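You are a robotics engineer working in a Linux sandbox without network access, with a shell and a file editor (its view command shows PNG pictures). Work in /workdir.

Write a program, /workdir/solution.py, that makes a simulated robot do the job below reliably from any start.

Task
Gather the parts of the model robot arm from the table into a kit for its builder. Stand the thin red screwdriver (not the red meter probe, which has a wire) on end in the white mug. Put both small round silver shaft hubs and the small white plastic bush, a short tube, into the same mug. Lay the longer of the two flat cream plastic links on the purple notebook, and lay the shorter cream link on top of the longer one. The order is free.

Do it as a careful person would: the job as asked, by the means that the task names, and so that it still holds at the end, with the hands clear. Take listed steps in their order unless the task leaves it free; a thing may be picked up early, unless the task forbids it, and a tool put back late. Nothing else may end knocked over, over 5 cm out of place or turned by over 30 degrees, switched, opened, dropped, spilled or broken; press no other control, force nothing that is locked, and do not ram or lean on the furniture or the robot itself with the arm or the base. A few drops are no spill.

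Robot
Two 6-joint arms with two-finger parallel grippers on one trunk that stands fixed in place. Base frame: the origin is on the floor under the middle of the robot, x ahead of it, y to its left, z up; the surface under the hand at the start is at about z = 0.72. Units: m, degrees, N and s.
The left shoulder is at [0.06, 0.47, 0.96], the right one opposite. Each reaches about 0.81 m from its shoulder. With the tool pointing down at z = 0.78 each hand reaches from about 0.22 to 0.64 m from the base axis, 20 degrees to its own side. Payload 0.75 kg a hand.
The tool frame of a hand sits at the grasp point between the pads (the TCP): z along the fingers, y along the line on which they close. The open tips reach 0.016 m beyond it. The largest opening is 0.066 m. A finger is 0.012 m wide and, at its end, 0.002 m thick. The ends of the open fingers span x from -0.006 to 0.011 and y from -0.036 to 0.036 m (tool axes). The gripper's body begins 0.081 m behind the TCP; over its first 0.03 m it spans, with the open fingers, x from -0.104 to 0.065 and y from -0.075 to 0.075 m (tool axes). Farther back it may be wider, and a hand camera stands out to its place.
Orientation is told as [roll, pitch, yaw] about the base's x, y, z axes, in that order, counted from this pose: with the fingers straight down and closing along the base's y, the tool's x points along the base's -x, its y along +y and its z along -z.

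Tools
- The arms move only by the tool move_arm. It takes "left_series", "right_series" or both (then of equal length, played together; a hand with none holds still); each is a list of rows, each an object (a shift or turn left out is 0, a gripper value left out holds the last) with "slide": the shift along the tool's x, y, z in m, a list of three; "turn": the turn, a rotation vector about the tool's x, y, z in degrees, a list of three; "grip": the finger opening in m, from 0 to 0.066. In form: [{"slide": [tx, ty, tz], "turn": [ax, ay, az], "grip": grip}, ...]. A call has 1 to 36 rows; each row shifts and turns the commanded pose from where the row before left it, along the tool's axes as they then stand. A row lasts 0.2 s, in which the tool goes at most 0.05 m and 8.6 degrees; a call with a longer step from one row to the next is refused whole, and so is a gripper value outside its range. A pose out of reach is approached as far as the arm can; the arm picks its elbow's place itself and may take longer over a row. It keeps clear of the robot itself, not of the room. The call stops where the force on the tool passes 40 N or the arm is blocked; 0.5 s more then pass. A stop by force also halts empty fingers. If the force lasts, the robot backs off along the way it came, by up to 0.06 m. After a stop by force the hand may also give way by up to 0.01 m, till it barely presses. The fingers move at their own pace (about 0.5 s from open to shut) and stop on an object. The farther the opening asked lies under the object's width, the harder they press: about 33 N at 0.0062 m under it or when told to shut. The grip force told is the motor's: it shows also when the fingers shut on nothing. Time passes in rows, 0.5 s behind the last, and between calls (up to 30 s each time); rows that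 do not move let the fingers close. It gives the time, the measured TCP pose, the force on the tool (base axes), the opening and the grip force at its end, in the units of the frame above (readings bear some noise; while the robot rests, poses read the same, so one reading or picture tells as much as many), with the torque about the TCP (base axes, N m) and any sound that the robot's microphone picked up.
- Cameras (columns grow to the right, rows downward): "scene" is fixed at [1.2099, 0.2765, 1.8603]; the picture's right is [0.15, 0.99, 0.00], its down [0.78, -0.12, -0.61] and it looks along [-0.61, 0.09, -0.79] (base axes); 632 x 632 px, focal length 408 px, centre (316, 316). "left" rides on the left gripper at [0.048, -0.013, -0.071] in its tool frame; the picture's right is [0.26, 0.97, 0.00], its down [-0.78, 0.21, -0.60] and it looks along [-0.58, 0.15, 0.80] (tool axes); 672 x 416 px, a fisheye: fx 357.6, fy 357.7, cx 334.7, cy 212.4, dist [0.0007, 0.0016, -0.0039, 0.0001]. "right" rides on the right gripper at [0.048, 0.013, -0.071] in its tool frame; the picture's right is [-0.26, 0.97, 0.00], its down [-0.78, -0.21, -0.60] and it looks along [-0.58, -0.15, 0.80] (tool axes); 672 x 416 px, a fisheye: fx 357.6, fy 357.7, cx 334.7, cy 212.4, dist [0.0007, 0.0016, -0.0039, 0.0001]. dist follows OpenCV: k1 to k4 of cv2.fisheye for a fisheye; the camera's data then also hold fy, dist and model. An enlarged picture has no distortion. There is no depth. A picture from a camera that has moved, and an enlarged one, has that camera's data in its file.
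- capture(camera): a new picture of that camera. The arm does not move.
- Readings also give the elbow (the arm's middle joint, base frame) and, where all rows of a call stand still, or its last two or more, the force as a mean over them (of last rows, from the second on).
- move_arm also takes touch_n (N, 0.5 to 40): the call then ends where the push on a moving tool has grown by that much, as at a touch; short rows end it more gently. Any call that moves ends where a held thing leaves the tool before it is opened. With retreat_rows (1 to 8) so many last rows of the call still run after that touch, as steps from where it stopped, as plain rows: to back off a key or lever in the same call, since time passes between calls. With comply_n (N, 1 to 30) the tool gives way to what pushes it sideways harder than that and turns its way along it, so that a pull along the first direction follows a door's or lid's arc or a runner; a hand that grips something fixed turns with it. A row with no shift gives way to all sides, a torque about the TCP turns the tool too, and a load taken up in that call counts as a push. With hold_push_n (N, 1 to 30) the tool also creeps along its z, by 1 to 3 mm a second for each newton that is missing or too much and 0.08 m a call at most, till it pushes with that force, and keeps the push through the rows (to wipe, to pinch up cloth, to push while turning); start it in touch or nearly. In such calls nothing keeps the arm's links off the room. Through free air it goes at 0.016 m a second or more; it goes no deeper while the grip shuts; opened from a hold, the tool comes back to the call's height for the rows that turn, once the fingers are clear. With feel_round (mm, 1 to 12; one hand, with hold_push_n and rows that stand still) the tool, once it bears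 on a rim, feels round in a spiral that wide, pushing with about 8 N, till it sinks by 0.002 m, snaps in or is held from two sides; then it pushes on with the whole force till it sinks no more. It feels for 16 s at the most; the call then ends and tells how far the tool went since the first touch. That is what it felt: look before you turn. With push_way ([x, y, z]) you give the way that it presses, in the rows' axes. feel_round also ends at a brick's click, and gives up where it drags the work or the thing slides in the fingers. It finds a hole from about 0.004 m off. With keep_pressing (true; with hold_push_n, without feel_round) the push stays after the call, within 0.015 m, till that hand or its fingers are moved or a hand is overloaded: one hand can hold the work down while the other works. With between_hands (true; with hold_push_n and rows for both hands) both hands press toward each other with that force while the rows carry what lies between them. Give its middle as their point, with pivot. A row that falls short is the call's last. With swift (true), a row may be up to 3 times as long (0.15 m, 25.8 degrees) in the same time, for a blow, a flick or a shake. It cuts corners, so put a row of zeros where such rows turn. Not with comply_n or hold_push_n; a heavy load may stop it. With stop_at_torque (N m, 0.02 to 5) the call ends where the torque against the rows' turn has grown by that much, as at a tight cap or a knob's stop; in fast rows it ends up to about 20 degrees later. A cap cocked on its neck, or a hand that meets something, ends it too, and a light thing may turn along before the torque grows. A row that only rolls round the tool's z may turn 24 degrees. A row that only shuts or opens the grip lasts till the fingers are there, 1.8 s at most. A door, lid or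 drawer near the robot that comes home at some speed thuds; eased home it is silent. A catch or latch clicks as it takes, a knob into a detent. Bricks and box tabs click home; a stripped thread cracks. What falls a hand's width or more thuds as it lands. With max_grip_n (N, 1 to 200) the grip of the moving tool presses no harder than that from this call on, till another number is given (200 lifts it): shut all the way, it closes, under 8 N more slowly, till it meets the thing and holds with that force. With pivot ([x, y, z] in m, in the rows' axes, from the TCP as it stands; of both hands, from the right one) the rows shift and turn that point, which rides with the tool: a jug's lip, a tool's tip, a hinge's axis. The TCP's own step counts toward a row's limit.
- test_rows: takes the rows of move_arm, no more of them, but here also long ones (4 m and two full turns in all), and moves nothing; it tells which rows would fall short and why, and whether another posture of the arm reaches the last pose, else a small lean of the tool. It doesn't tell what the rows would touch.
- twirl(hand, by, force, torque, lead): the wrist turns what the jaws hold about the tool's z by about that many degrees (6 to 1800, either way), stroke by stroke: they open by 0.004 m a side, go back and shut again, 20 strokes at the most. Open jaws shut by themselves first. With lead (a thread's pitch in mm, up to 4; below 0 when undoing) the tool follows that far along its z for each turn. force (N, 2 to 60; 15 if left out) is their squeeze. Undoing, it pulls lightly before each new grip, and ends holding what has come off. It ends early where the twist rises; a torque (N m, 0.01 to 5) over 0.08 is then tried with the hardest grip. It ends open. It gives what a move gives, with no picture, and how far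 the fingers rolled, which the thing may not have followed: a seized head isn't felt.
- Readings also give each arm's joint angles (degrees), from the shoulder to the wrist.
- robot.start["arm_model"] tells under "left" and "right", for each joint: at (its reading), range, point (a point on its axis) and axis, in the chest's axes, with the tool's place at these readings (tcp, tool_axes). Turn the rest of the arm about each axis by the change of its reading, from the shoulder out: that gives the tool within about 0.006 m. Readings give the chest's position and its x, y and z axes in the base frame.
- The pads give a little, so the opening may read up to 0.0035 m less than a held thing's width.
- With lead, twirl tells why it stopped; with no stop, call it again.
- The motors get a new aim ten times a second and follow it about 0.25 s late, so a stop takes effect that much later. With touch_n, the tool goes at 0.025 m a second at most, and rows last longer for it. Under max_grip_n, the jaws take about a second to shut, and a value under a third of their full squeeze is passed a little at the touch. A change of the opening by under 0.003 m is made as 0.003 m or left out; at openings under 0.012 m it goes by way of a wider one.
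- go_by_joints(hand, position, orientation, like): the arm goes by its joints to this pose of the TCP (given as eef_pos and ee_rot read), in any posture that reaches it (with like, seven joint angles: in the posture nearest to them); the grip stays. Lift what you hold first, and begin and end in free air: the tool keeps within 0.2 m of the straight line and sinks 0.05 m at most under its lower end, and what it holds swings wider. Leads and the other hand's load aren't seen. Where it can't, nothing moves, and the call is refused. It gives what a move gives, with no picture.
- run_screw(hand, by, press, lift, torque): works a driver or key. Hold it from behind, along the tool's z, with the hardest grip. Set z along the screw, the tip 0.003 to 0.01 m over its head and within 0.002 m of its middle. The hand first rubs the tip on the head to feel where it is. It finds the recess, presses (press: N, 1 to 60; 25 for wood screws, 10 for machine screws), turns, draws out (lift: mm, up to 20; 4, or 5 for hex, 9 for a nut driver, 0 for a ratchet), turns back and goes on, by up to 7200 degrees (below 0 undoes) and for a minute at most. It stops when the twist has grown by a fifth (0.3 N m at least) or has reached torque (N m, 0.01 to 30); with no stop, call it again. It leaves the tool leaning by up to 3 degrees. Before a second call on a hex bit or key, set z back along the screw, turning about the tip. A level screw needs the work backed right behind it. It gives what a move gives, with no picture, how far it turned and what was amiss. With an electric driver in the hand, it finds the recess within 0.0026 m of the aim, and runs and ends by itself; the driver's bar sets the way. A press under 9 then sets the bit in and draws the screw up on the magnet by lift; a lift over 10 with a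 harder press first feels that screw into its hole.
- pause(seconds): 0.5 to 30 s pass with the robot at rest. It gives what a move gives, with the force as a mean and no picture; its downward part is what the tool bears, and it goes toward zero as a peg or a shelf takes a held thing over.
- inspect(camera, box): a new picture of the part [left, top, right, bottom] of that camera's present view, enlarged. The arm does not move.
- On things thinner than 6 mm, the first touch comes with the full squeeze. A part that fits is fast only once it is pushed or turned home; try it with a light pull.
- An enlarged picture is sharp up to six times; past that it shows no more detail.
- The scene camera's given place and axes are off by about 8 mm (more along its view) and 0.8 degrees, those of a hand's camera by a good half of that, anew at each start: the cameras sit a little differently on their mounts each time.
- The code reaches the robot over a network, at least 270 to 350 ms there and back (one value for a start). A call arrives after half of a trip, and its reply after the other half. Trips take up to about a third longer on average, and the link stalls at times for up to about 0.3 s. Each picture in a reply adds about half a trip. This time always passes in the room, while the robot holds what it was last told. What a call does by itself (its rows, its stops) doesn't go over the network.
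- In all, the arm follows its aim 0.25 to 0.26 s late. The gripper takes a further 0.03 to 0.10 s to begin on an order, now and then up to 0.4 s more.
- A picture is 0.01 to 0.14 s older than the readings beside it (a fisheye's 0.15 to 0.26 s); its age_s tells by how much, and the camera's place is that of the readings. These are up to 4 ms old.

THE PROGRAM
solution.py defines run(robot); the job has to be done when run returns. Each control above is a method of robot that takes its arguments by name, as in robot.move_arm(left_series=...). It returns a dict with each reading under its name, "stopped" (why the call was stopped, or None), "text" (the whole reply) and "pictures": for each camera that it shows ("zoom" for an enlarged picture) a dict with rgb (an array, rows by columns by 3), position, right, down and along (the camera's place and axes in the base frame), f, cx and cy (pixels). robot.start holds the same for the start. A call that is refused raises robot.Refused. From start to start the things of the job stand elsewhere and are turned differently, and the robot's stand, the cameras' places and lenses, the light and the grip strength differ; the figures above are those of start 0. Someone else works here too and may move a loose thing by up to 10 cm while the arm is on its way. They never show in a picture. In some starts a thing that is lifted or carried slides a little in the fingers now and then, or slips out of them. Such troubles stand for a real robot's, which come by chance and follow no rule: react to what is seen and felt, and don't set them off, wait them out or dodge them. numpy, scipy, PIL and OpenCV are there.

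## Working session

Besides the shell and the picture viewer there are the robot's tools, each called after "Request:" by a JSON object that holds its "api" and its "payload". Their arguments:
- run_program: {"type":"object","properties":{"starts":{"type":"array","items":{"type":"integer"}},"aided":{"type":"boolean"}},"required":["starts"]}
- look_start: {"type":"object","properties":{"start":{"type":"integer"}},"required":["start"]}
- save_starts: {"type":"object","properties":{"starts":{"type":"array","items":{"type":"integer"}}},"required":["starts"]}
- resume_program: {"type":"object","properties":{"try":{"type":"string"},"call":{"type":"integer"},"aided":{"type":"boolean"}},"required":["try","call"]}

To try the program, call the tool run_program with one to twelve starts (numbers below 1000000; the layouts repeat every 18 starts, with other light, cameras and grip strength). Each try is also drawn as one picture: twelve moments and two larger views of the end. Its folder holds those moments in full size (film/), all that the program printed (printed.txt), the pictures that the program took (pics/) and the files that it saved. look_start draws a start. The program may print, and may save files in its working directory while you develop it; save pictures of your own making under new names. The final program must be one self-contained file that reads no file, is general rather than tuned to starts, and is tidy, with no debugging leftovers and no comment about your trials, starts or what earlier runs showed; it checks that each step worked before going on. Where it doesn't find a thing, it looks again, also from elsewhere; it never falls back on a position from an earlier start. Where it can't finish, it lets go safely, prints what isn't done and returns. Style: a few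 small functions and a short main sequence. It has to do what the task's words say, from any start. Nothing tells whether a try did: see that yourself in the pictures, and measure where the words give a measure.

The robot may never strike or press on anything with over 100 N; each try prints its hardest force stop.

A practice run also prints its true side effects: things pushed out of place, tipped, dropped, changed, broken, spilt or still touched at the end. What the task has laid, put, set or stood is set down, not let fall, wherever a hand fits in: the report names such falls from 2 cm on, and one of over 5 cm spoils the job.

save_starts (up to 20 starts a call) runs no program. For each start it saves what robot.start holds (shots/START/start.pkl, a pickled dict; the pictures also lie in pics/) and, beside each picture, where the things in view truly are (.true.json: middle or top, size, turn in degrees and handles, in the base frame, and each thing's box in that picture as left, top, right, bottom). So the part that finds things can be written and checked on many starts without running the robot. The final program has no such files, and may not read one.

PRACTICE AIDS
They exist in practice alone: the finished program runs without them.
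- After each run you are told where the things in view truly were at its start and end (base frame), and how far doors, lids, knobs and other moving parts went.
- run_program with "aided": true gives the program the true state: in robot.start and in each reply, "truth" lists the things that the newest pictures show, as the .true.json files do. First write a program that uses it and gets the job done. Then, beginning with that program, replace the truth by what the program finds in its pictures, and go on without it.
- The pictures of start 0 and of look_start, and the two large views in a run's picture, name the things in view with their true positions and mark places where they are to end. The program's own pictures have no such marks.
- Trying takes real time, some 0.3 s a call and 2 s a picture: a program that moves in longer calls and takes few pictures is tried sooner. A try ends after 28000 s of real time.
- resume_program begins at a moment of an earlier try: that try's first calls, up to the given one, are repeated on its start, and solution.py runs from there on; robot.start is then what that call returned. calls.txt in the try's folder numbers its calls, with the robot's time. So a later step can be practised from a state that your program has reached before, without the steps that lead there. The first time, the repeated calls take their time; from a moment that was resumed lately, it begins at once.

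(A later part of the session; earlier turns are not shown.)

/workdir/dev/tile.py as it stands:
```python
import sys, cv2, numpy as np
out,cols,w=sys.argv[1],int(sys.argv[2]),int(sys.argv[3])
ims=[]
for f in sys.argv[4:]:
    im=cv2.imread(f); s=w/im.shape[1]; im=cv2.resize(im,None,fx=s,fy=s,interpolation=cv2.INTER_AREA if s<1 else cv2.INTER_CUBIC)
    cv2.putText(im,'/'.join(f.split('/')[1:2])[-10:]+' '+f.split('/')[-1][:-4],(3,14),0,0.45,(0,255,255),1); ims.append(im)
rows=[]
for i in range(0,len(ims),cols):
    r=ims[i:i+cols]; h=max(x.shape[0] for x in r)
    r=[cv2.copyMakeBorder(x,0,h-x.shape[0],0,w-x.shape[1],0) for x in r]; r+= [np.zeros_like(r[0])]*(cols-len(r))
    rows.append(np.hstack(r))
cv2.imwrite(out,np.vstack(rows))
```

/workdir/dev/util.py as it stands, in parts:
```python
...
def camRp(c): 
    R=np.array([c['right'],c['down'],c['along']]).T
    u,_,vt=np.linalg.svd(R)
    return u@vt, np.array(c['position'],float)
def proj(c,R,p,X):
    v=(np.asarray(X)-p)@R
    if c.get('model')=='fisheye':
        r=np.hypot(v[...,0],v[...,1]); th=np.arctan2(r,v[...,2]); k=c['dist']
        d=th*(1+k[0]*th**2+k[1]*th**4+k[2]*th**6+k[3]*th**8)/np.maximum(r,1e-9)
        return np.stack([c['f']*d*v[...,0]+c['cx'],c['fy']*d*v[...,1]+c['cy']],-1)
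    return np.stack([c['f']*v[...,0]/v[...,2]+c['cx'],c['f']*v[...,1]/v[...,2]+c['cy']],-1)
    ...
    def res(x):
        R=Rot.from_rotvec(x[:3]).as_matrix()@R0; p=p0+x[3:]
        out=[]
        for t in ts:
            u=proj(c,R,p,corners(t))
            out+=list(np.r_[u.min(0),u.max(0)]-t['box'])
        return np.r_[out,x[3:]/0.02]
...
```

View /workdir/dev/v.png

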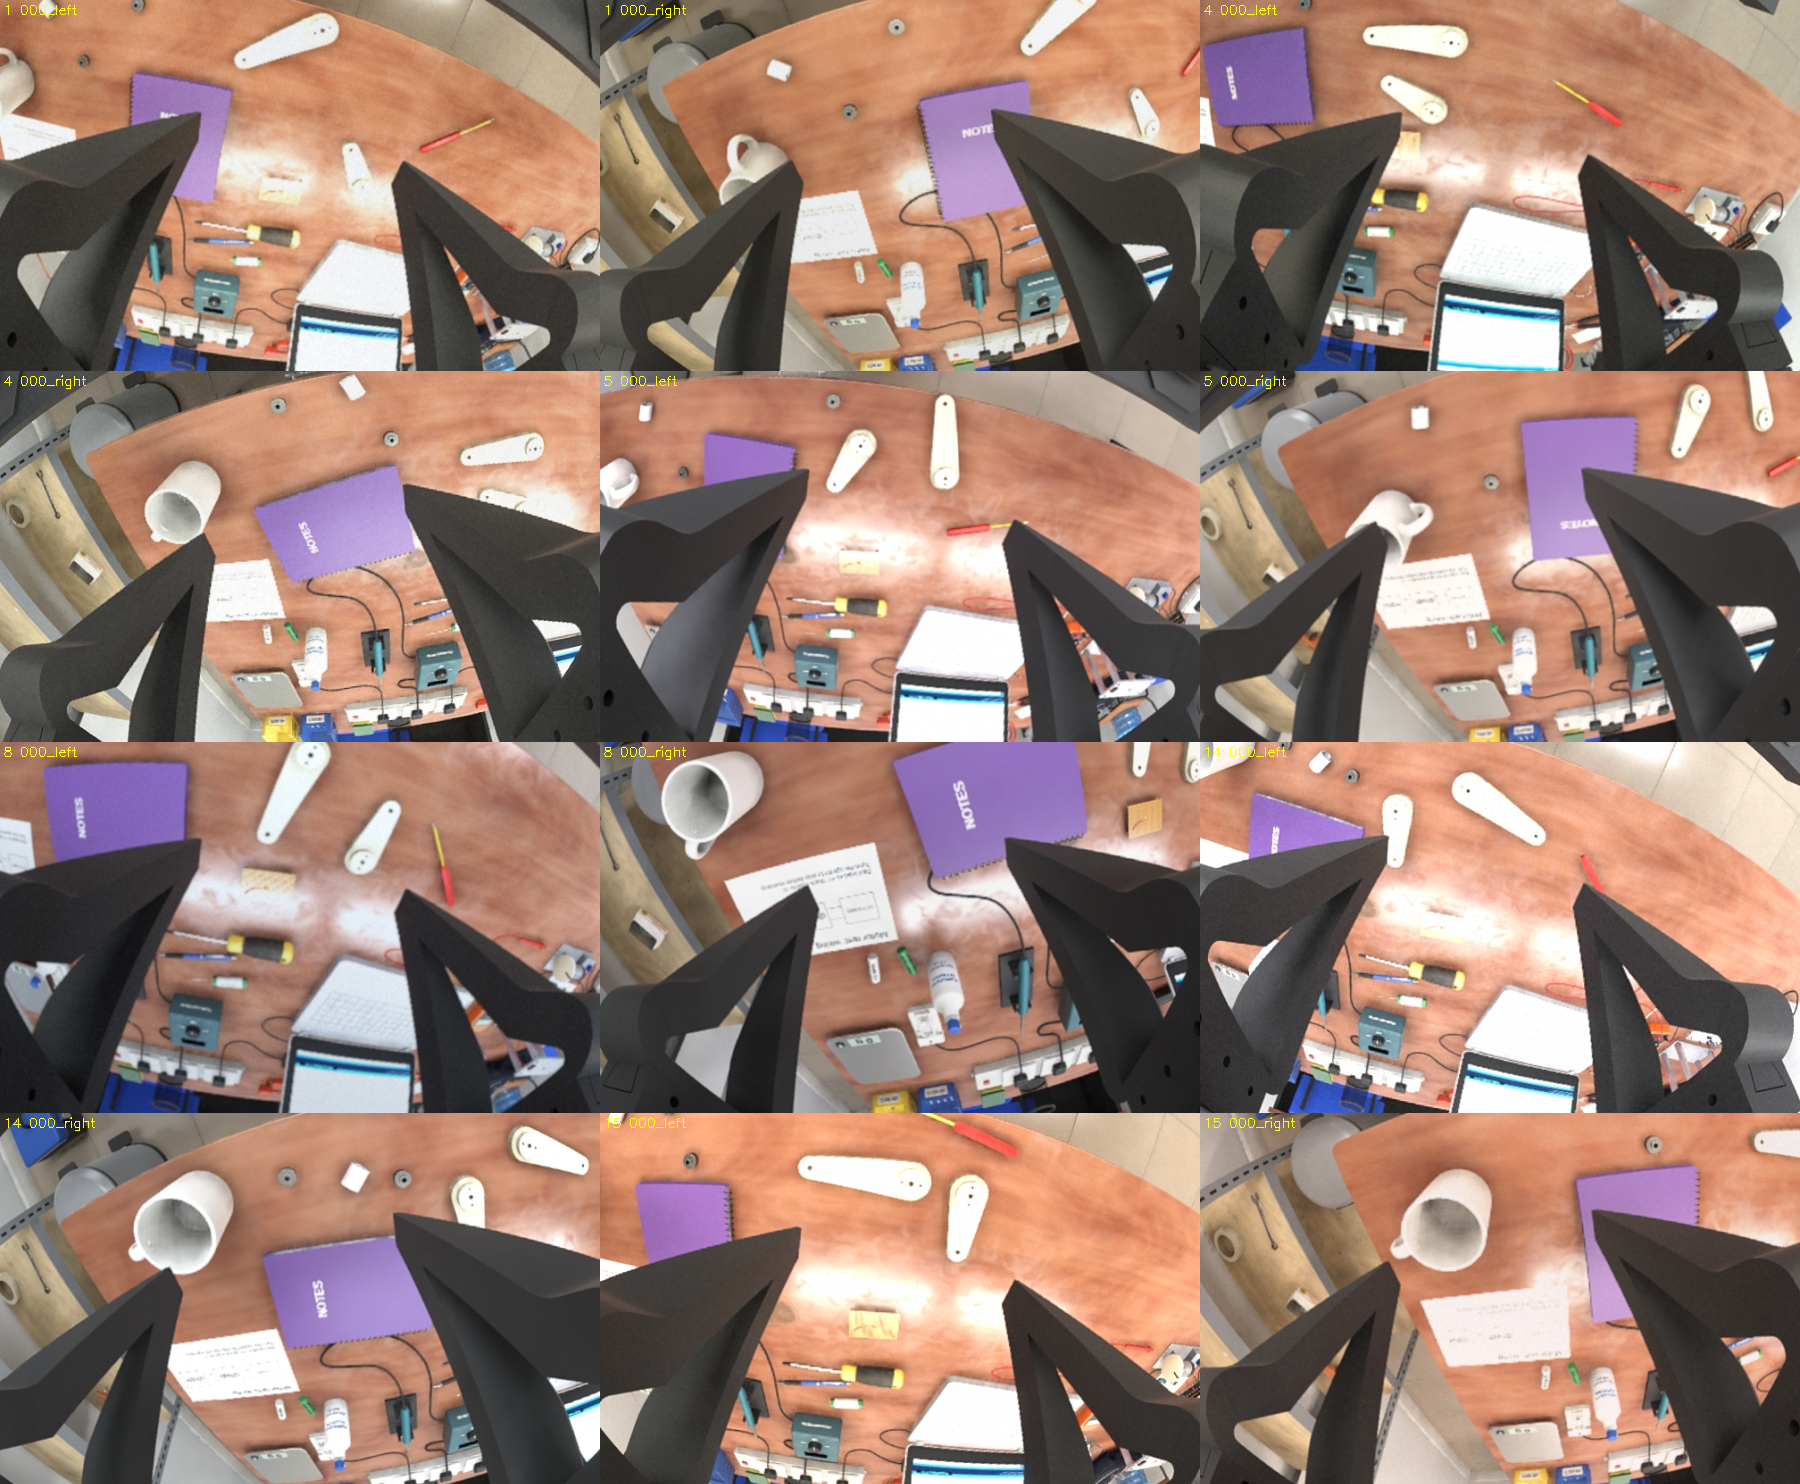

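```bash
cd /workdir; cat > solution.py <<'E'
import numpy as np, pickle
LOG=[]
def go(robot,hand,p,yaw,pitch,tag,cap=True):
    try:
        sh=np.array([0.06,0.47 if hand=='left' else -0.47]); az=np.degrees(np.arctan2(p[1]-sh[1],p[0]-sh[0]))
        s=-1 if hand=='left' else 1
        like=[s*az,20,0,85,0,80,s*((az-yaw+180)%360-180)]
        r=robot.go_by_joints(hand=hand,position=list(map(float,p)),orientation=[0,pitch,yaw],like=like)
    except robot.Refused as e:
        print('refused',hand,p,yaw,pitch,e); return
    if not cap: return
    r=robot.pause(seconds=0.5)
    c=robot.capture(camera=hand)
    LOG.append(dict(hand=hand,tag=tag,cmd=(p,yaw,pitch),read={k:v for k,v in r.items() if k not in('pictures','text','truth')},pic=c['pictures'][hand],truth=c['truth']))
def run(robot):
    T=robot.start['truth']
    go(robot,'left',[0.3,0.35,1.05],0,0,'',False)
    for p,yaw,pitch in [([.3,-.35,1.05],0,20),([.42,-.35,1.05],0,20),([.42,-.1,1.05],0,20),([.3,-.1,1.05],0,20),([.3,-.1,.95],0,0),([.36,-.1,.9],0,0),([.4,-.15,.9],60,0),([.45,-.15,.9],120,0),([.55,-.1,.9],180,0),([.42,0,.9],-60,0),([.42,-.02,.9],-100,0),([.4,-.3,.92],60,0),([.4,-.25,.85],60,0),([.35,-.05,.82],0,0),([.35,-.05,.92],0,0)]:
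        go(robot,'right',p,yaw,pitch,'s')
    go(robot,'right',[0.3,-0.35,1.05],0,0,'',False)
    for p,yaw,pitch in [([.3,.35,1.05],0,20),([.42,.35,1.05],0,20),([.42,.1,1.05],0,20),([.3,.1,1.05],0,20),([.3,.1,.95],0,0),([.33,.15,.9],0,0),([.4,.25,.9],-60,0),([.45,.25,.9],-120,0),([.55,.15,.9],-180,0),([.42,0.05,.9],60,0),([.42,0.05,.9],100,0),([.45,0,.85],-60,0),([.33,.2,.82],0,0),([.33,.2,.92],0,0)]:
        go(robot,'left',p,yaw,pitch,'s')
    pickle.dump(dict(log=LOG,start=robot.start),open('log.pkl','wb'))
E
```

```text
(no output)
```

Request:
{"api": "run_program", "payload": {"starts": [18,22,26,32], "aided": true}}

```text
start 18: the program ran to its end; ended at 97 s after 81 calls; force stops 0; side effects: none; picture: runs/005_start18/film.png
truly, at the start (base frame, m): insulated screwdriver middle [0.379, 0.519, 0.726], turned -104.0 degrees; mug middle [0.426, -0.323, 0.767], turned 168.0 degrees; motor stand middle [0.797, 0.954, 0.799], turned -98.0 degrees; shaft hub middle [0.328, -0.004, 0.726], turned -18.0 degrees; shaft hub middle [0.281, 0.031, 0.726], turned -165.0 degrees; nylon bush middle [0.345, -0.179, 0.73], turned 94.0 degrees; long link middle [0.371, 0.213, 0.728], turned -82.0 degrees; notebook middle [0.499, -0.025, 0.728], turned 173.0 degrees; short link middle [0.461, 0.293, 0.728], turned 90.0 degrees; circuit board middle [0.57, 0.21, 0.726], turned -85.0 degrees; spray button middle [0.74, -0.13, 0.844], slid to -0.0 (shut 0.0, open 0.006); iron cord middle [0.682, -0.009, 0.726]; wiring sheet middle [0.6, -0.28, 0.72], its own corners [[0.534, -0.17, 0.72], [0.519, -0.38, 0.721], [0.666, -0.39, 0.721], [0.681, -0.18, 0.72]], 100% lying open
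truly, at the end (base frame, m): insulated screwdriver middle [0.379, 0.519, 0.726], turned -104.0 degrees; mug middle [0.4, -0.255, 0.767], turned 166.0 degrees; motor stand middle [0.797, 0.954, 0.799], turned -98.0 degrees; shaft hub middle [0.328, -0.004, 0.726], turned -18.0 degrees; shaft hub middle [0.281, 0.031, 0.726], turned -165.0 degrees; nylon bush middle [0.345, -0.179, 0.73], turned 94.0 degrees; long link middle [0.371, 0.213, 0.728], turned -82.0 degrees; notebook middle [0.499, -0.025, 0.728], turned 173.0 degrees; short link middle [0.461, 0.293, 0.728], turned 90.0 degrees; circuit board middle [0.57, 0.21, 0.726], turned -85.0 degrees; cross screwdriver middle [0.68, 0.17, 0.735], turned -86.0 degrees; wiring sheet middle [0.6, -0.28, 0.72], its own corners [[0.534, -0.17, 0.72], [0.519, -0.38, 0.721], [0.666, -0.39, 0.721], [0.681, -0.18, 0.72]], 100% lying open; pen middle [0.73, 0.12, 0.725], turned -78.0 degrees
truly, parts that move: spray button slides from 0 (shut) to 6 (open) mm: -0 at the start, -0 to -0 on the way, -0 at the end; enter key slides from 0 (shut) to 2 (open) mm: -0 at the start, -0 to -0 on the way, -0 at the end; solder wire slides from 0 (shut) to 45 (open) mm: 0 at the start, 0 to 0 on the way, 0 at the end; heat dial turns from 0 (shut) to 270 (open) degrees: 0 at the start, 0 to 0 on the way, 0 at the end
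refused right [0.42, -0.1, 1.05] 0 20 it found no way there; nothing moved
refused right [0.55, -0.1, 0.9] 180 0 it found no way there; nothing moved
refused left [0.42, 0.1, 1.05] 0 20 it found no way there; nothing moved
refused left [0.45, 0, 0.85] -60 0 it found no way there; nothing moved

start 22: the program ran to its end; ended at 99 s after 81 calls; force stops 0; side effects: none; picture: runs/005_start22/film.png
truly, at the start (base frame, m): insulated screwdriver middle [0.435, 0.435, 0.726], turned 164.0 degrees; mug middle [0.384, -0.3, 0.767], turned -60.0 degrees; motor stand middle [0.797, 0.904, 0.799], turned -98.0 degrees; shaft hub middle [0.295, -0.139, 0.726], turned -36.0 degrees; shaft hub middle [0.365, -0.007, 0.726], turned -113.0 degrees; nylon bush middle [0.289, -0.046, 0.73], turned 22.0 degrees; long link middle [0.398, 0.162, 0.728], turned -86.0 degrees; notebook middle [0.493, -0.097, 0.729], turned -171.0 degrees; short link middle [0.488, 0.175, 0.728], turned -114.0 degrees; circuit board middle [0.57, 0.16, 0.726], turned -85.0 degrees; iron cord middle [0.682, -0.058, 0.726]; spray button middle [0.74, -0.18, 0.844], slid to -0.0 (shut 0.0, open 0.006); wiring sheet middle [0.6, -0.33, 0.72], its own corners [[0.534, -0.22, 0.72], [0.519, -0.43, 0.721], [0.666, -0.44, 0.721], [0.681, -0.23, 0.72]], 100% lying open
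truly, at the end (base frame, m): insulated screwdriver middle [0.435, 0.435, 0.726], turned 164.0 degrees; mug middle [0.384, -0.3, 0.767], turned -60.0 degrees; motor stand middle [0.797, 0.904, 0.799], turned -98.0 degrees; shaft hub middle [0.295, -0.139, 0.726], turned -36.0 degrees; shaft hub middle [0.365, -0.007, 0.726], turned -113.0 degrees; nylon bush middle [0.289, -0.046, 0.73], turned 22.0 degrees; long link middle [0.398, 0.162, 0.728], turned -86.0 degrees; notebook middle [0.493, -0.097, 0.729], turned -171.0 degrees; short link middle [0.488, 0.175, 0.728], turned -114.0 degrees; circuit board middle [0.57, 0.16, 0.726], turned -85.0 degrees; cross screwdriver middle [0.68, 0.12, 0.735], turned -86.0 degrees; wiring sheet middle [0.6, -0.33, 0.72], its own corners [[0.534, -0.22, 0.72], [0.519, -0.43, 0.721], [0.666, -0.44, 0.721], [0.681, -0.23, 0.72]], 100% lying open
truly, parts that move: spray button slides from 0 (shut) to 6 (open) mm: -0 at the start, -0 to -0 on the way, -0 at the end; enter key slides from 0 (shut) to 2 (open) mm: -0 at the start, -0 to -0 on the way, -0 at the end; solder wire slides from 0 (shut) to 45 (open) mm: 0 at the start, 0 to 0 on the way, 0 at the end; heat dial turns from 0 (shut) to 270 (open) degrees: 0 at the start, 0 to 0 on the way, 0 at the end
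refused right [0.42, -0.1, 1.05] 0 20 it found no way there; nothing moved
refused right [0.55, -0.1, 0.9] 180 0 it found no way there; nothing moved
refused left [0.42, 0.1, 1.05] 0 20 it found no way there; nothing moved
refused left [0.45, 0, 0.85] -60 0 it found no way there; nothing moved

start 26: the program ran to its end; ended at 103 s after 81 calls; force stops 0; side effects: none; picture: runs/005_start26/film.png
truly, at the start (base frame, m): insulated screwdriver middle [0.424, 0.338, 0.726], turned 131.0 degrees; mug middle [0.369, -0.415, 0.767], turned -43.0 degrees; motor stand middle [0.747, 0.854, 0.799], turned -98.0 degrees; shaft hub middle [0.318, -0.041, 0.726], turned -29.0 degrees; shaft hub middle [0.293, -0.09, 0.726], turned 179.0 degrees; nylon bush middle [0.333, -0.237, 0.73], turned 135.0 degrees; long link middle [0.386, 0.106, 0.728], turned -12.0 degrees; notebook middle [0.463, -0.113, 0.729], turned -175.0 degrees; short link middle [0.415, 0.223, 0.728], turned 172.0 degrees; circuit board middle [0.52, 0.11, 0.726], turned -85.0 degrees; cross screwdriver middle [0.63, 0.07, 0.735], turned -86.0 degrees
truly, at the end (base frame, m): insulated screwdriver middle [0.424, 0.338, 0.726], turned 131.0 degrees; mug middle [0.369, -0.415, 0.767], turned -43.0 degrees; motor stand middle [0.747, 0.854, 0.799], turned -98.0 degrees; shaft hub middle [0.318, -0.041, 0.726], turned -29.0 degrees; shaft hub middle [0.293, -0.09, 0.726], turned 179.0 degrees; nylon bush middle [0.333, -0.237, 0.73], turned 135.0 degrees; long link middle [0.386, 0.106, 0.728], turned -12.0 degrees; notebook middle [0.463, -0.113, 0.729], turned -175.0 degrees; short link middle [0.415, 0.223, 0.728], turned 172.0 degrees; circuit board middle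 [0.52, 0.11, 0.726], turned -85.0 degrees; cross screwdriver middle [0.63, 0.07, 0.735], turned -86.0 degrees; wiring sheet middle [0.55, -0.38, 0.72], its own corners [[0.484, -0.27, 0.72], [0.469, -0.48, 0.721], [0.616, -0.49, 0.721], [0.631, -0.28, 0.72]], 100% lying open; red meter lead middle [0.59, 0.485, 0.726]; pen middle [0.68, 0.02, 0.725], turned -78.0 degrees; solder dispenser middle [0.725, 0.085, 0.729], turned -170.0 degrees
truly, parts that move: spray button slides from 0 (shut) to 6 (open) mm: -0 at the start, -0 to -0 on the way, -0 at the end; solder wire slides from 0 (shut) to 45 (open) mm: 0 at the start, 0 to 0 on the way, 0 at the end; sprung minus contact slides from 0 (shut) to 4 (open) mm: -0 at the start, -0 to -0 on the way, -0 at the end; space bar slides from 0 (shut) to 2 (open) mm: -0 at the start, -0 to -0 on the way, -0 at the end; enter key slides from 0 (shut) to 2 (open) mm: -0 at the start, -0 to -0 on the way, -0 at the end
refused right [0.42, -0.1, 1.05] 0 20 it found no way there; nothing moved
refused right [0.55, -0.1, 0.9] 180 0 it found no way there; nothing moved
refused left [0.42, 0.1, 1.05] 0 20 it found no way there; nothing moved
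refused left [0.45, 0, 0.85] -60 0 it found no way there; nothing moved

start 32: the program ran to its end; ended at 106 s after 81 calls; force stops 0; side effects: mug tipped; mug was pushed out of place; picture: runs/005_start32/film.png
truly, at the start (base frame, m): insulated screwdriver middle [0.483, 0.428, 0.726], turned -40.0 degrees; mug middle [0.381, -0.209, 0.767], turned -82.0 degrees; motor stand middle [0.847, 0.954, 0.799], turned -98.0 degrees; shaft hub middle [0.415, 0.031, 0.726], turned -83.0 degrees; shaft hub middle [0.382, -0.089, 0.726], turned -24.0 degrees; nylon bush middle [0.4, -0.02, 0.73], turned 139.0 degrees; long link middle [0.412, 0.242, 0.728], turned 72.0 degrees; notebook middle [0.553, -0.051, 0.729], turned 173.0 degrees; short link middle [0.481, 0.111, 0.728], turned 7.0 degrees
truly, at the end (base frame, m): insulated screwdriver middle [0.483, 0.428, 0.726], turned -40.0 degrees; mug middle [0.441, -0.06, 0.754], turned 7.0 degrees; motor stand middle [0.847, 0.954, 0.799], turned -98.0 degrees; shaft hub middle [0.415, 0.031, 0.726], turned -83.0 degrees; shaft hub middle [0.382, -0.089, 0.726], turned -24.0 degrees; nylon bush middle [0.356, 0.007, 0.731], turned 122.0 degrees; long link middle [0.412, 0.242, 0.728], turned 72.0 degrees; notebook middle [0.553, -0.051, 0.728], turned 173.0 degrees; short link middle [0.481, 0.111, 0.728], turned 7.0 degrees; circuit board middle [0.62, 0.21, 0.726], turned -85.0 degrees; cross screwdriver middle [0.73, 0.17, 0.735], turned -86.0 degrees
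truly, parts that move: spray button slides from 0 (shut) to 6 (open) mm: -0 at the start, -0 to -0 on the way, -0 at the end; enter key slides from 0 (shut) to 2 (open) mm: -0 at the start, -0 to -0 on the way, -0 at the end; solder wire slides from 0 (shut) to 45 (open) mm: 0 at the start, 0 to 0 on the way, 0 at the end
refused right [0.42, -0.1, 1.05] 0 20 it found no way there; nothing moved
refused right [0.55, -0.1, 0.9] 180 0 it found no way there; nothing moved
refused left [0.42, 0.1, 1.05] 0 20 it found no way there; nothing moved
refused left [0.45, 0, 0.85] -60 0 it found no way there; nothing moved
```

```bash
cd /workdir; ls runs runs/*start18; cat runs/*start18/printed.txt; df -h . | tail -1
```

```text
runs:
002_start16
003_start16
004_start16
005_start18
005_start22
005_start26
005_start32

runs/005_start18:
calls.txt
film
film.png
log.pkl
pics
printed.txt
solution.py
refused right [0.42, -0.1, 1.05] 0 20 it found no way there; nothing moved
refused right [0.55, -0.1, 0.9] 180 0 it found no way there; nothing moved
refused left [0.42, 0.1, 1.05] 0 20 it found no way there; nothing moved
refused left [0.45, 0, 0.85] -60 0 it found no way there; nothing moved
/dev/vda        252G  1.6G   80G   2% /
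```

```bash
cd /workdir; python3 dev/tile.py dev/v.png 5 380 $(ls runs/005_start22/pics/*.png | tail -n +4)
```

```text
(no output)
```

View /workdir/dev/v.png

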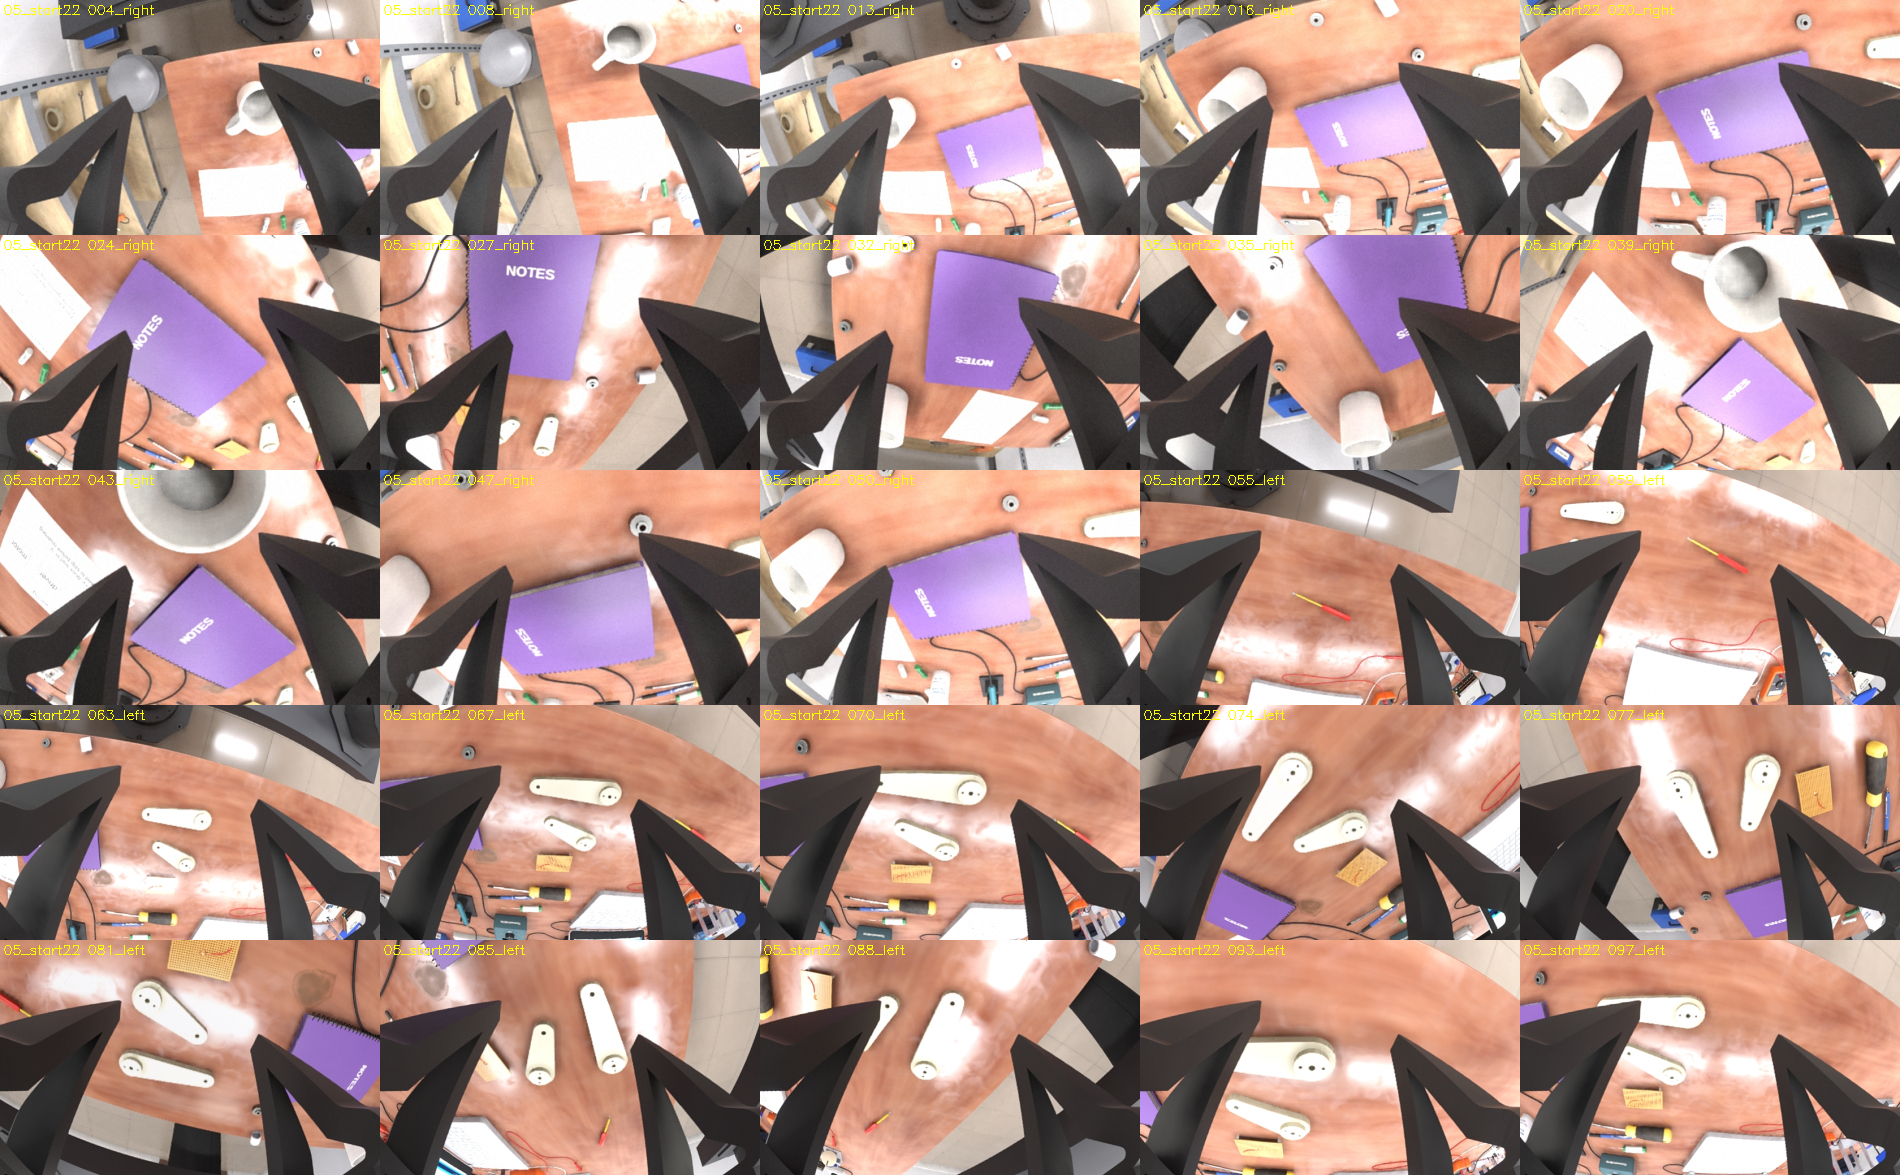

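```bash
cd /workdir; cat > dev/gt.py <<'E'
"""True camera pose of a picture from the true places of the things."""
import sys; sys.path.insert(0,'/workdir/dev')
from util import *
from scipy.ndimage import map_coordinates
def ring(x,r,z,n=40):
    a=np.arange(n)*2*np.pi/n
    return np.c_[x+r*np.cos(a),r*np.sin(a),np.full(n,z)]
def link(L):
    a=-L/2+.022; b=L/2-.013
    return [np.vstack([ring(a,.022,0),ring(a,.022,.01),ring(b,.013,0),ring(b,.013,.01)])]
def tube(x0,x1,r,z,n=24):
    a=np.arange(n)*2*np.pi/n
    return np.vstack([np.c_[np.full(n,x),r*np.cos(a),z+r*np.sin(a)] for x in (x0,x1)])
def box(a,b,h): return np.array(list(itertools.product([-a/2,a/2],[-b/2,b/2],[0,h])))
MOD={'long link':link(.145),'short link':link(.11),'shaft hub':[np.vstack([ring(0,.01,0),ring(0,.01,.008)])],
 'nylon bush':[tube(-.013,.013,.01,.01)],'mug':[np.vstack([ring(-.019,.039,.003),ring(-.019,.039,.094)])],
 'notebook':[box(.15,.21,.013)+[0.0,0,0.002]],'insulated screwdriver':[tube(-.0725,.0025,.006,.006)[:,[1,0,2]]], 'circuit board':[box(.07,.05,.002)+[0,0,.006]]}
def sil(P,c,step=0.003):
    S=c[:2]+(P[:,:2]-c[:2])*((c[2]-.72)/(c[2]-P[:,2]))[:,None]
    idx=cv2.convexHull(S.astype(np.float32),returnPoints=False)[:,0]
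    H=P[np.r_[idx,idx[0]]]; Hs=S[np.r_[idx,idx[0]]]
    d=np.r_[0,np.cumsum(np.linalg.norm(np.diff(Hs,axis=0),axis=1))]
    s=np.arange(0,d[-1],max(step,d[-1]/80) if d[-1]>.1 else d[-1]/24)
    f=lambda s:np.stack([np.interp(s%d[-1],d,H[:,k]) for k in range(3)],1)
    return f(s),f(s+.0005)
def world(t):
    if t['name']=='wiring sheet': 
        return [np.array(t['corners'])]
    return [Rot.from_euler('z',t['yaw'],degrees=True).apply(P)+[t['centre'][0],t['centre'][1],.72] for P in MOD[t['name']]]
def fingers(rgb):
    m=(rgb.max(2)<110)&(rgb.max(2).astype(int)-rgb.min(2)<28)
    m=cv2.morphologyEx(m.astype(np.uint8),cv2.MORPH_OPEN,np.ones((9,9)))
    return cv2.dilate(m,np.ones((13,13)))>0
def fit_cam(c,things,draw=None,x0=None):
    R0,p0=camRp(c); rgb=c['rgb']; img=cv2.GaussianBlur(rgb.astype(np.float32),(0,0),1.0)
    bad=fingers(rgb); H,W=bad.shape
    ts=[t for t in things if (t['name'] in MOD or t['name']=='wiring sheet') and t.get('tilt',0)<4]
    pose=lambda x:(Rot.from_rotvec(x[:3]).as_matrix()@R0,p0+x[3:])
    X=[sil(P,p0) for t in ts for P in world(t)]
    wt=np.concatenate([np.full(len(a[0]),{'notebook':.3,'circuit board':.3,'wiring sheet':.3,'mug':.6}.get(t['name'],1)) for a,t in zip(X,ts)])
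    A=np.vstack([a for a,b in X]); B=np.vstack([b for a,b in X])
    # coarse: rotation search on oriented edges
    g=cv2.GaussianBlur(rgb.astype(np.float32),(0,0),2.0)
    gx=cv2.Sobel(g,-1,1,0)/8; gy=cv2.Sobel(g,-1,0,1)/8
    Z=((gx+1j*gy)**2).sum(2)/((gx**2+gy**2).sum(2)+25); Z[bad]=0
    def score(x):
        R,p=pose(x); u=proj(c,R,p,A); t=proj(c,R,p,B)-u; t=(t[:,0]+1j*t[:,1]); t/=abs(t)+1e-9
        i=np.round(u).astype(int); ok=(i[:,0]>=0)&(i[:,0]<W)&(i[:,1]>=0)&(i[:,1]<H)
        return -(Z[i[ok,1],i[ok,0]]*np.conj(t[ok]**2)).real.sum()
    if x0 is None:
        lever=R0@np.array([0,0,0.]) 
        best=[]
        for rx in np.arange(-7,7.1,.7):
            for ry in np.arange(-7,7.1,.7):
                for rz in np.arange(-6,6.1,2):
                    x=np.r_[np.radians([rx,ry,rz]),0,0,0]; best.append((score(x),x))
        best.sort(key=lambda a:-a[0]); starts=[b[1] for b in best[:4]]
    else: starts=[x0]
    out=[]
    for x in starts:
      for rng in [8,6,4,3,2,2]:
        R,p=pose(x); u=proj(c,R,p,A); t=proj(c,R,p,B)-u; t/=np.linalg.norm(t,axis=1)[:,None]+1e-9; n=t[:,::-1]*[1,-1]
        s=np.arange(-rng-.5,rng+.51,.25); U=u[:,None]+n[:,None]*s[None,:,None]
        ok=(u[:,0]>rng+2)&(u[:,0]<W-rng-2)&(u[:,1]>rng+2)&(u[:,1]<H-rng-2)
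        i=np.clip(np.round(u).astype(int),0,[W-1,H-1]); ok&=~bad[i[:,1],i[:,0]]
        pr=np.stack([map_coordinates(img[...,k],[U[...,1],U[...,0]],order=1) for k in range(3)],-1)
        d=np.linalg.norm(pr[:,4:]-pr[:,:-4],axis=-1); k=d.argmax(1); ok&=(d.max(1)>10)&(k>0)&(k<d.shape[1]-1)
        tgt=u+n*s[2:-2][k][:,None]
        f=lambda x:np.r_[(((proj(c,*pose(x),A[ok])-tgt[ok])*n[ok]).sum(1)*wt[ok]),x[3:]/.01]
        sol=least_squares(f,x,loss='cauchy',f_scale=.7); x=sol.x
      out.append(((np.abs(f(x)[:-3]/wt[ok])<1).sum(),x,sol,ok))
    cnt,x,sol,ok=max(out,key=lambda a:a[0])
    sd=np.sqrt(np.diag(np.linalg.pinv(sol.jac.T@sol.jac)))*2
    if draw is not None:
        im=rgb[...,::-1].copy()
        for q,o in zip(proj(c,*pose(x),A),ok):
            if np.abs(q).max()<1e4: cv2.circle(im,tuple(np.round(q).astype(int)),1,(0,255,0) if o else (255,0,0),-1)
        cv2.imwrite(draw,im)
    return x,cnt,ok.sum(),sd
def Rtool(rot): return Rot.from_euler('xyz',rot,degrees=True).as_matrix()@np.diag([-1,1,-1])
if __name__=='__main__':
    np.set_printoptions(precision=1,suppress=True,linewidth=200)
    for run in sys.argv[1:]:
        D=pickle.load(open(run+'/log.pkl','rb')); res=[]
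        for k,e in enumerate(D['log']):
            x,cnt,n,sd=fit_cam(e['pic'],e['truth'],f'dev/o_{k:02d}.png')
            h=e['hand']; tcp=np.array(e['read'][h+'_eef_pos']); R0,p0=camRp(e['pic'])
            dt=p0+x[3:]+Rot.from_rotvec(x[:3]).apply(tcp-p0)-tcp
            print(k,h,e['cmd'],'rot',np.degrees(x[:3]),'cam',x[3:]*1e3,'tcp',dt*1e3,cnt,n,'sd',np.degrees(sd[:3]).max().round(1),(sd[3:].max()*1e3).round(1))
            res.append((x,cnt,n,sd))
        pickle.dump(res,open(run+'/gt.pkl','wb'))
E
python3 dev/gt.py runs/005_start22; python3 dev/tile.py dev/v.png 3 600 dev/o_{02,05,07,15,18,21}.png
```

```text
0 right ([0.3, -0.35, 1.05], 0, 20) rot [-3.7 -0.7  2.2] cam [-0.   2.6 -5. ] tcp [ 1.5 -1.9 -3.8] 137 151 sd 0.6 4.8
1 right ([0.42, -0.35, 1.05], 0, 20) rot [-3.  -1.6  2. ] cam [-7.9 -0.1 -5.1] tcp [-5.1 -3.7 -3.7] 102 130 sd 0.9 5.2
2 right ([0.3, -0.1, 1.05], 0, 20) rot [-2.5 -3.2  1.9] cam [ -6.2  -3.4 -11.1] tcp [-1.1 -6.2 -9.2] 138 165 sd 1.1 7.7
3 right ([0.3, -0.1, 0.95], 0, 0) rot [-4.5 -2.4  2.5] cam [  2.7   5.3 -12.1] tcp [ 6.3  1.9 -8.9] 133 167 sd 0.5 2.4
4 right ([0.36, -0.1, 0.9], 0, 0) rot [-3.2 -3.3  3.1] cam [-2.4 -1.7 -8. ] tcp [ 2.3 -2.8 -4.4] 156 202 sd 0.5 3.6
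5 right ([0.4, -0.15, 0.9], 60, 0) rot [-3.6 -1.3  3. ] cam [ 7.5  3.9 -0.1] tcp [ 7.3  1.1 -1.4] 265 322 sd 0.5 2.6
6 right ([0.45, -0.15, 0.9], 120, 0) rot [-3.8 -2.1  2.8] cam [1.7 9.9 4.6] tcp [2.1 4.4 1.1] 171 213 sd 0.7 4.5
7 right ([0.42, 0, 0.9], -60, 0) rot [-2.1 -2.4  0.6] cam [-5.6 -6.1 -1. ] tcp [-2.1 -8.5  1.3] 104 125 sd 0.7 3.5
8 right ([0.42, -0.02, 0.9], -100, 0) rot [-2.6 -2.3  1.2] cam [-3.  -0.8 -3.5] tcp [ 0.6 -4.3 -2. ] 117 153 sd 0.7 3.5
9 right ([0.4, -0.3, 0.92], 60, 0) rot [-3.9 -2.3  3.3] cam [ 1.1  5.6 -3.7] tcp [ 2.   2.6 -4.6] 161 213 sd 0.6 1.7
10 right ([0.4, -0.25, 0.85], 60, 0) rot [-3.1 -2.   3.6] cam [ 3.8  2.6 -2.4] tcp [ 4.   0.9 -3.1] 161 204 sd 0.4 1.0
11 right ([0.35, -0.05, 0.82], 0, 0) rot [-3.3 -3.5  4.1] cam [ -3.4  -4.1 -10.5] tcp [ 1.6 -4.5 -6.7] 86 112 sd 0.4 1.6
12 right ([0.35, -0.05, 0.92], 0, 0) rot [-3.2 -3.5  2.7] cam [-2.6 -0.8 -9.1] tcp [ 2.4 -2.4 -5.2] 189 222 sd 0.4 2.4
13 left ([0.3, 0.35, 1.05], 0, 20) rot [ 9.  -0.2  0.6] cam [ -0.1 -36.   -1. ] tcp [  0.  -23.1   2.2] 68 72 sd 2.7 18.9
14 left ([0.42, 0.35, 1.05], 0, 20) rot [ 4.  -1.6 -0.2] cam [-7.8  7.3 -6.3] tcp [-5.5 13.  -4.5] 157 164 sd 3.2 22.1
15 left ([0.3, 0.1, 1.05], 0, 20) rot [ 8.  -1.5  0.2] cam [  7.5 -25.3 -11.1] tcp [  9.5 -14.   -7.8] 175 213 sd 0.9 7.1
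16 left ([0.3, 0.1, 0.95], 0, 0) rot [ 4.1 -2.2 -0.9] cam [ 7.6  1.3 -5.8] tcp [10.5  5.5 -2.7] 227 264 sd 0.4 2.9
17 left ([0.33, 0.15, 0.9], 0, 0) rot [ 5.5 -0.9 -1.2] cam [ 8.7 -5.4 -3.3] tcp [10.2  0.4 -0.8] 197 232 sd 1.1 6.3
18 left ([0.4, 0.25, 0.9], -60, 0) rot [ 3.7 -0.2 -2. ] cam [ 8.9 -0.2 -0.2] tcp [ 8.1  3.5 -2.2] 185 244 sd 0.6 2.8
19 left ([0.45, 0.25, 0.9], -120, 0) rot [ 3.9 -1.2 -1. ] cam [-1.4 -4.9  1. ] tcp [-0.7  0.2 -2.3] 208 275 sd 0.6 3.0
20 left ([0.55, 0.15, 0.9], -180, 0) rot [ 4.1 -1.3  0.6] cam [-6.9 -3.7  0.1] tcp [-5.2  0.8 -1.6] 283 305 sd 0.4 1.9
21 left ([0.42, 0.05, 0.9], 60, 0) rot [ 4.5 -1.6 -0.7] cam [ 1.1  2.5 -9.4] tcp [ 3.6  7.7 -4.8] 198 239 sd 0.7 2.6
22 left ([0.42, 0.05, 0.9], 100, 0) rot [ 4.4 -1.8 -0.5] cam [-2.   0.5 -8.6] tcp [ 0.5  5.8 -5.3] 155 185 sd 0.6 2.3
23 left ([0.33, 0.2, 0.82], 0, 0) rot [ 3.9 -0.2 -2.2] cam [ 5.9  1.4 -1.7] tcp [ 6.7  4.4 -0.5] 164 186 sd 0.7 2.9
24 left ([0.33, 0.2, 0.92], 0, 0) rot [ 8.5  3.3 -0.4] cam [ 19.1 -23.8  20.3] tcp [ 15.1 -13.5  20.8] 144 180 sd 1.7 10.1
```

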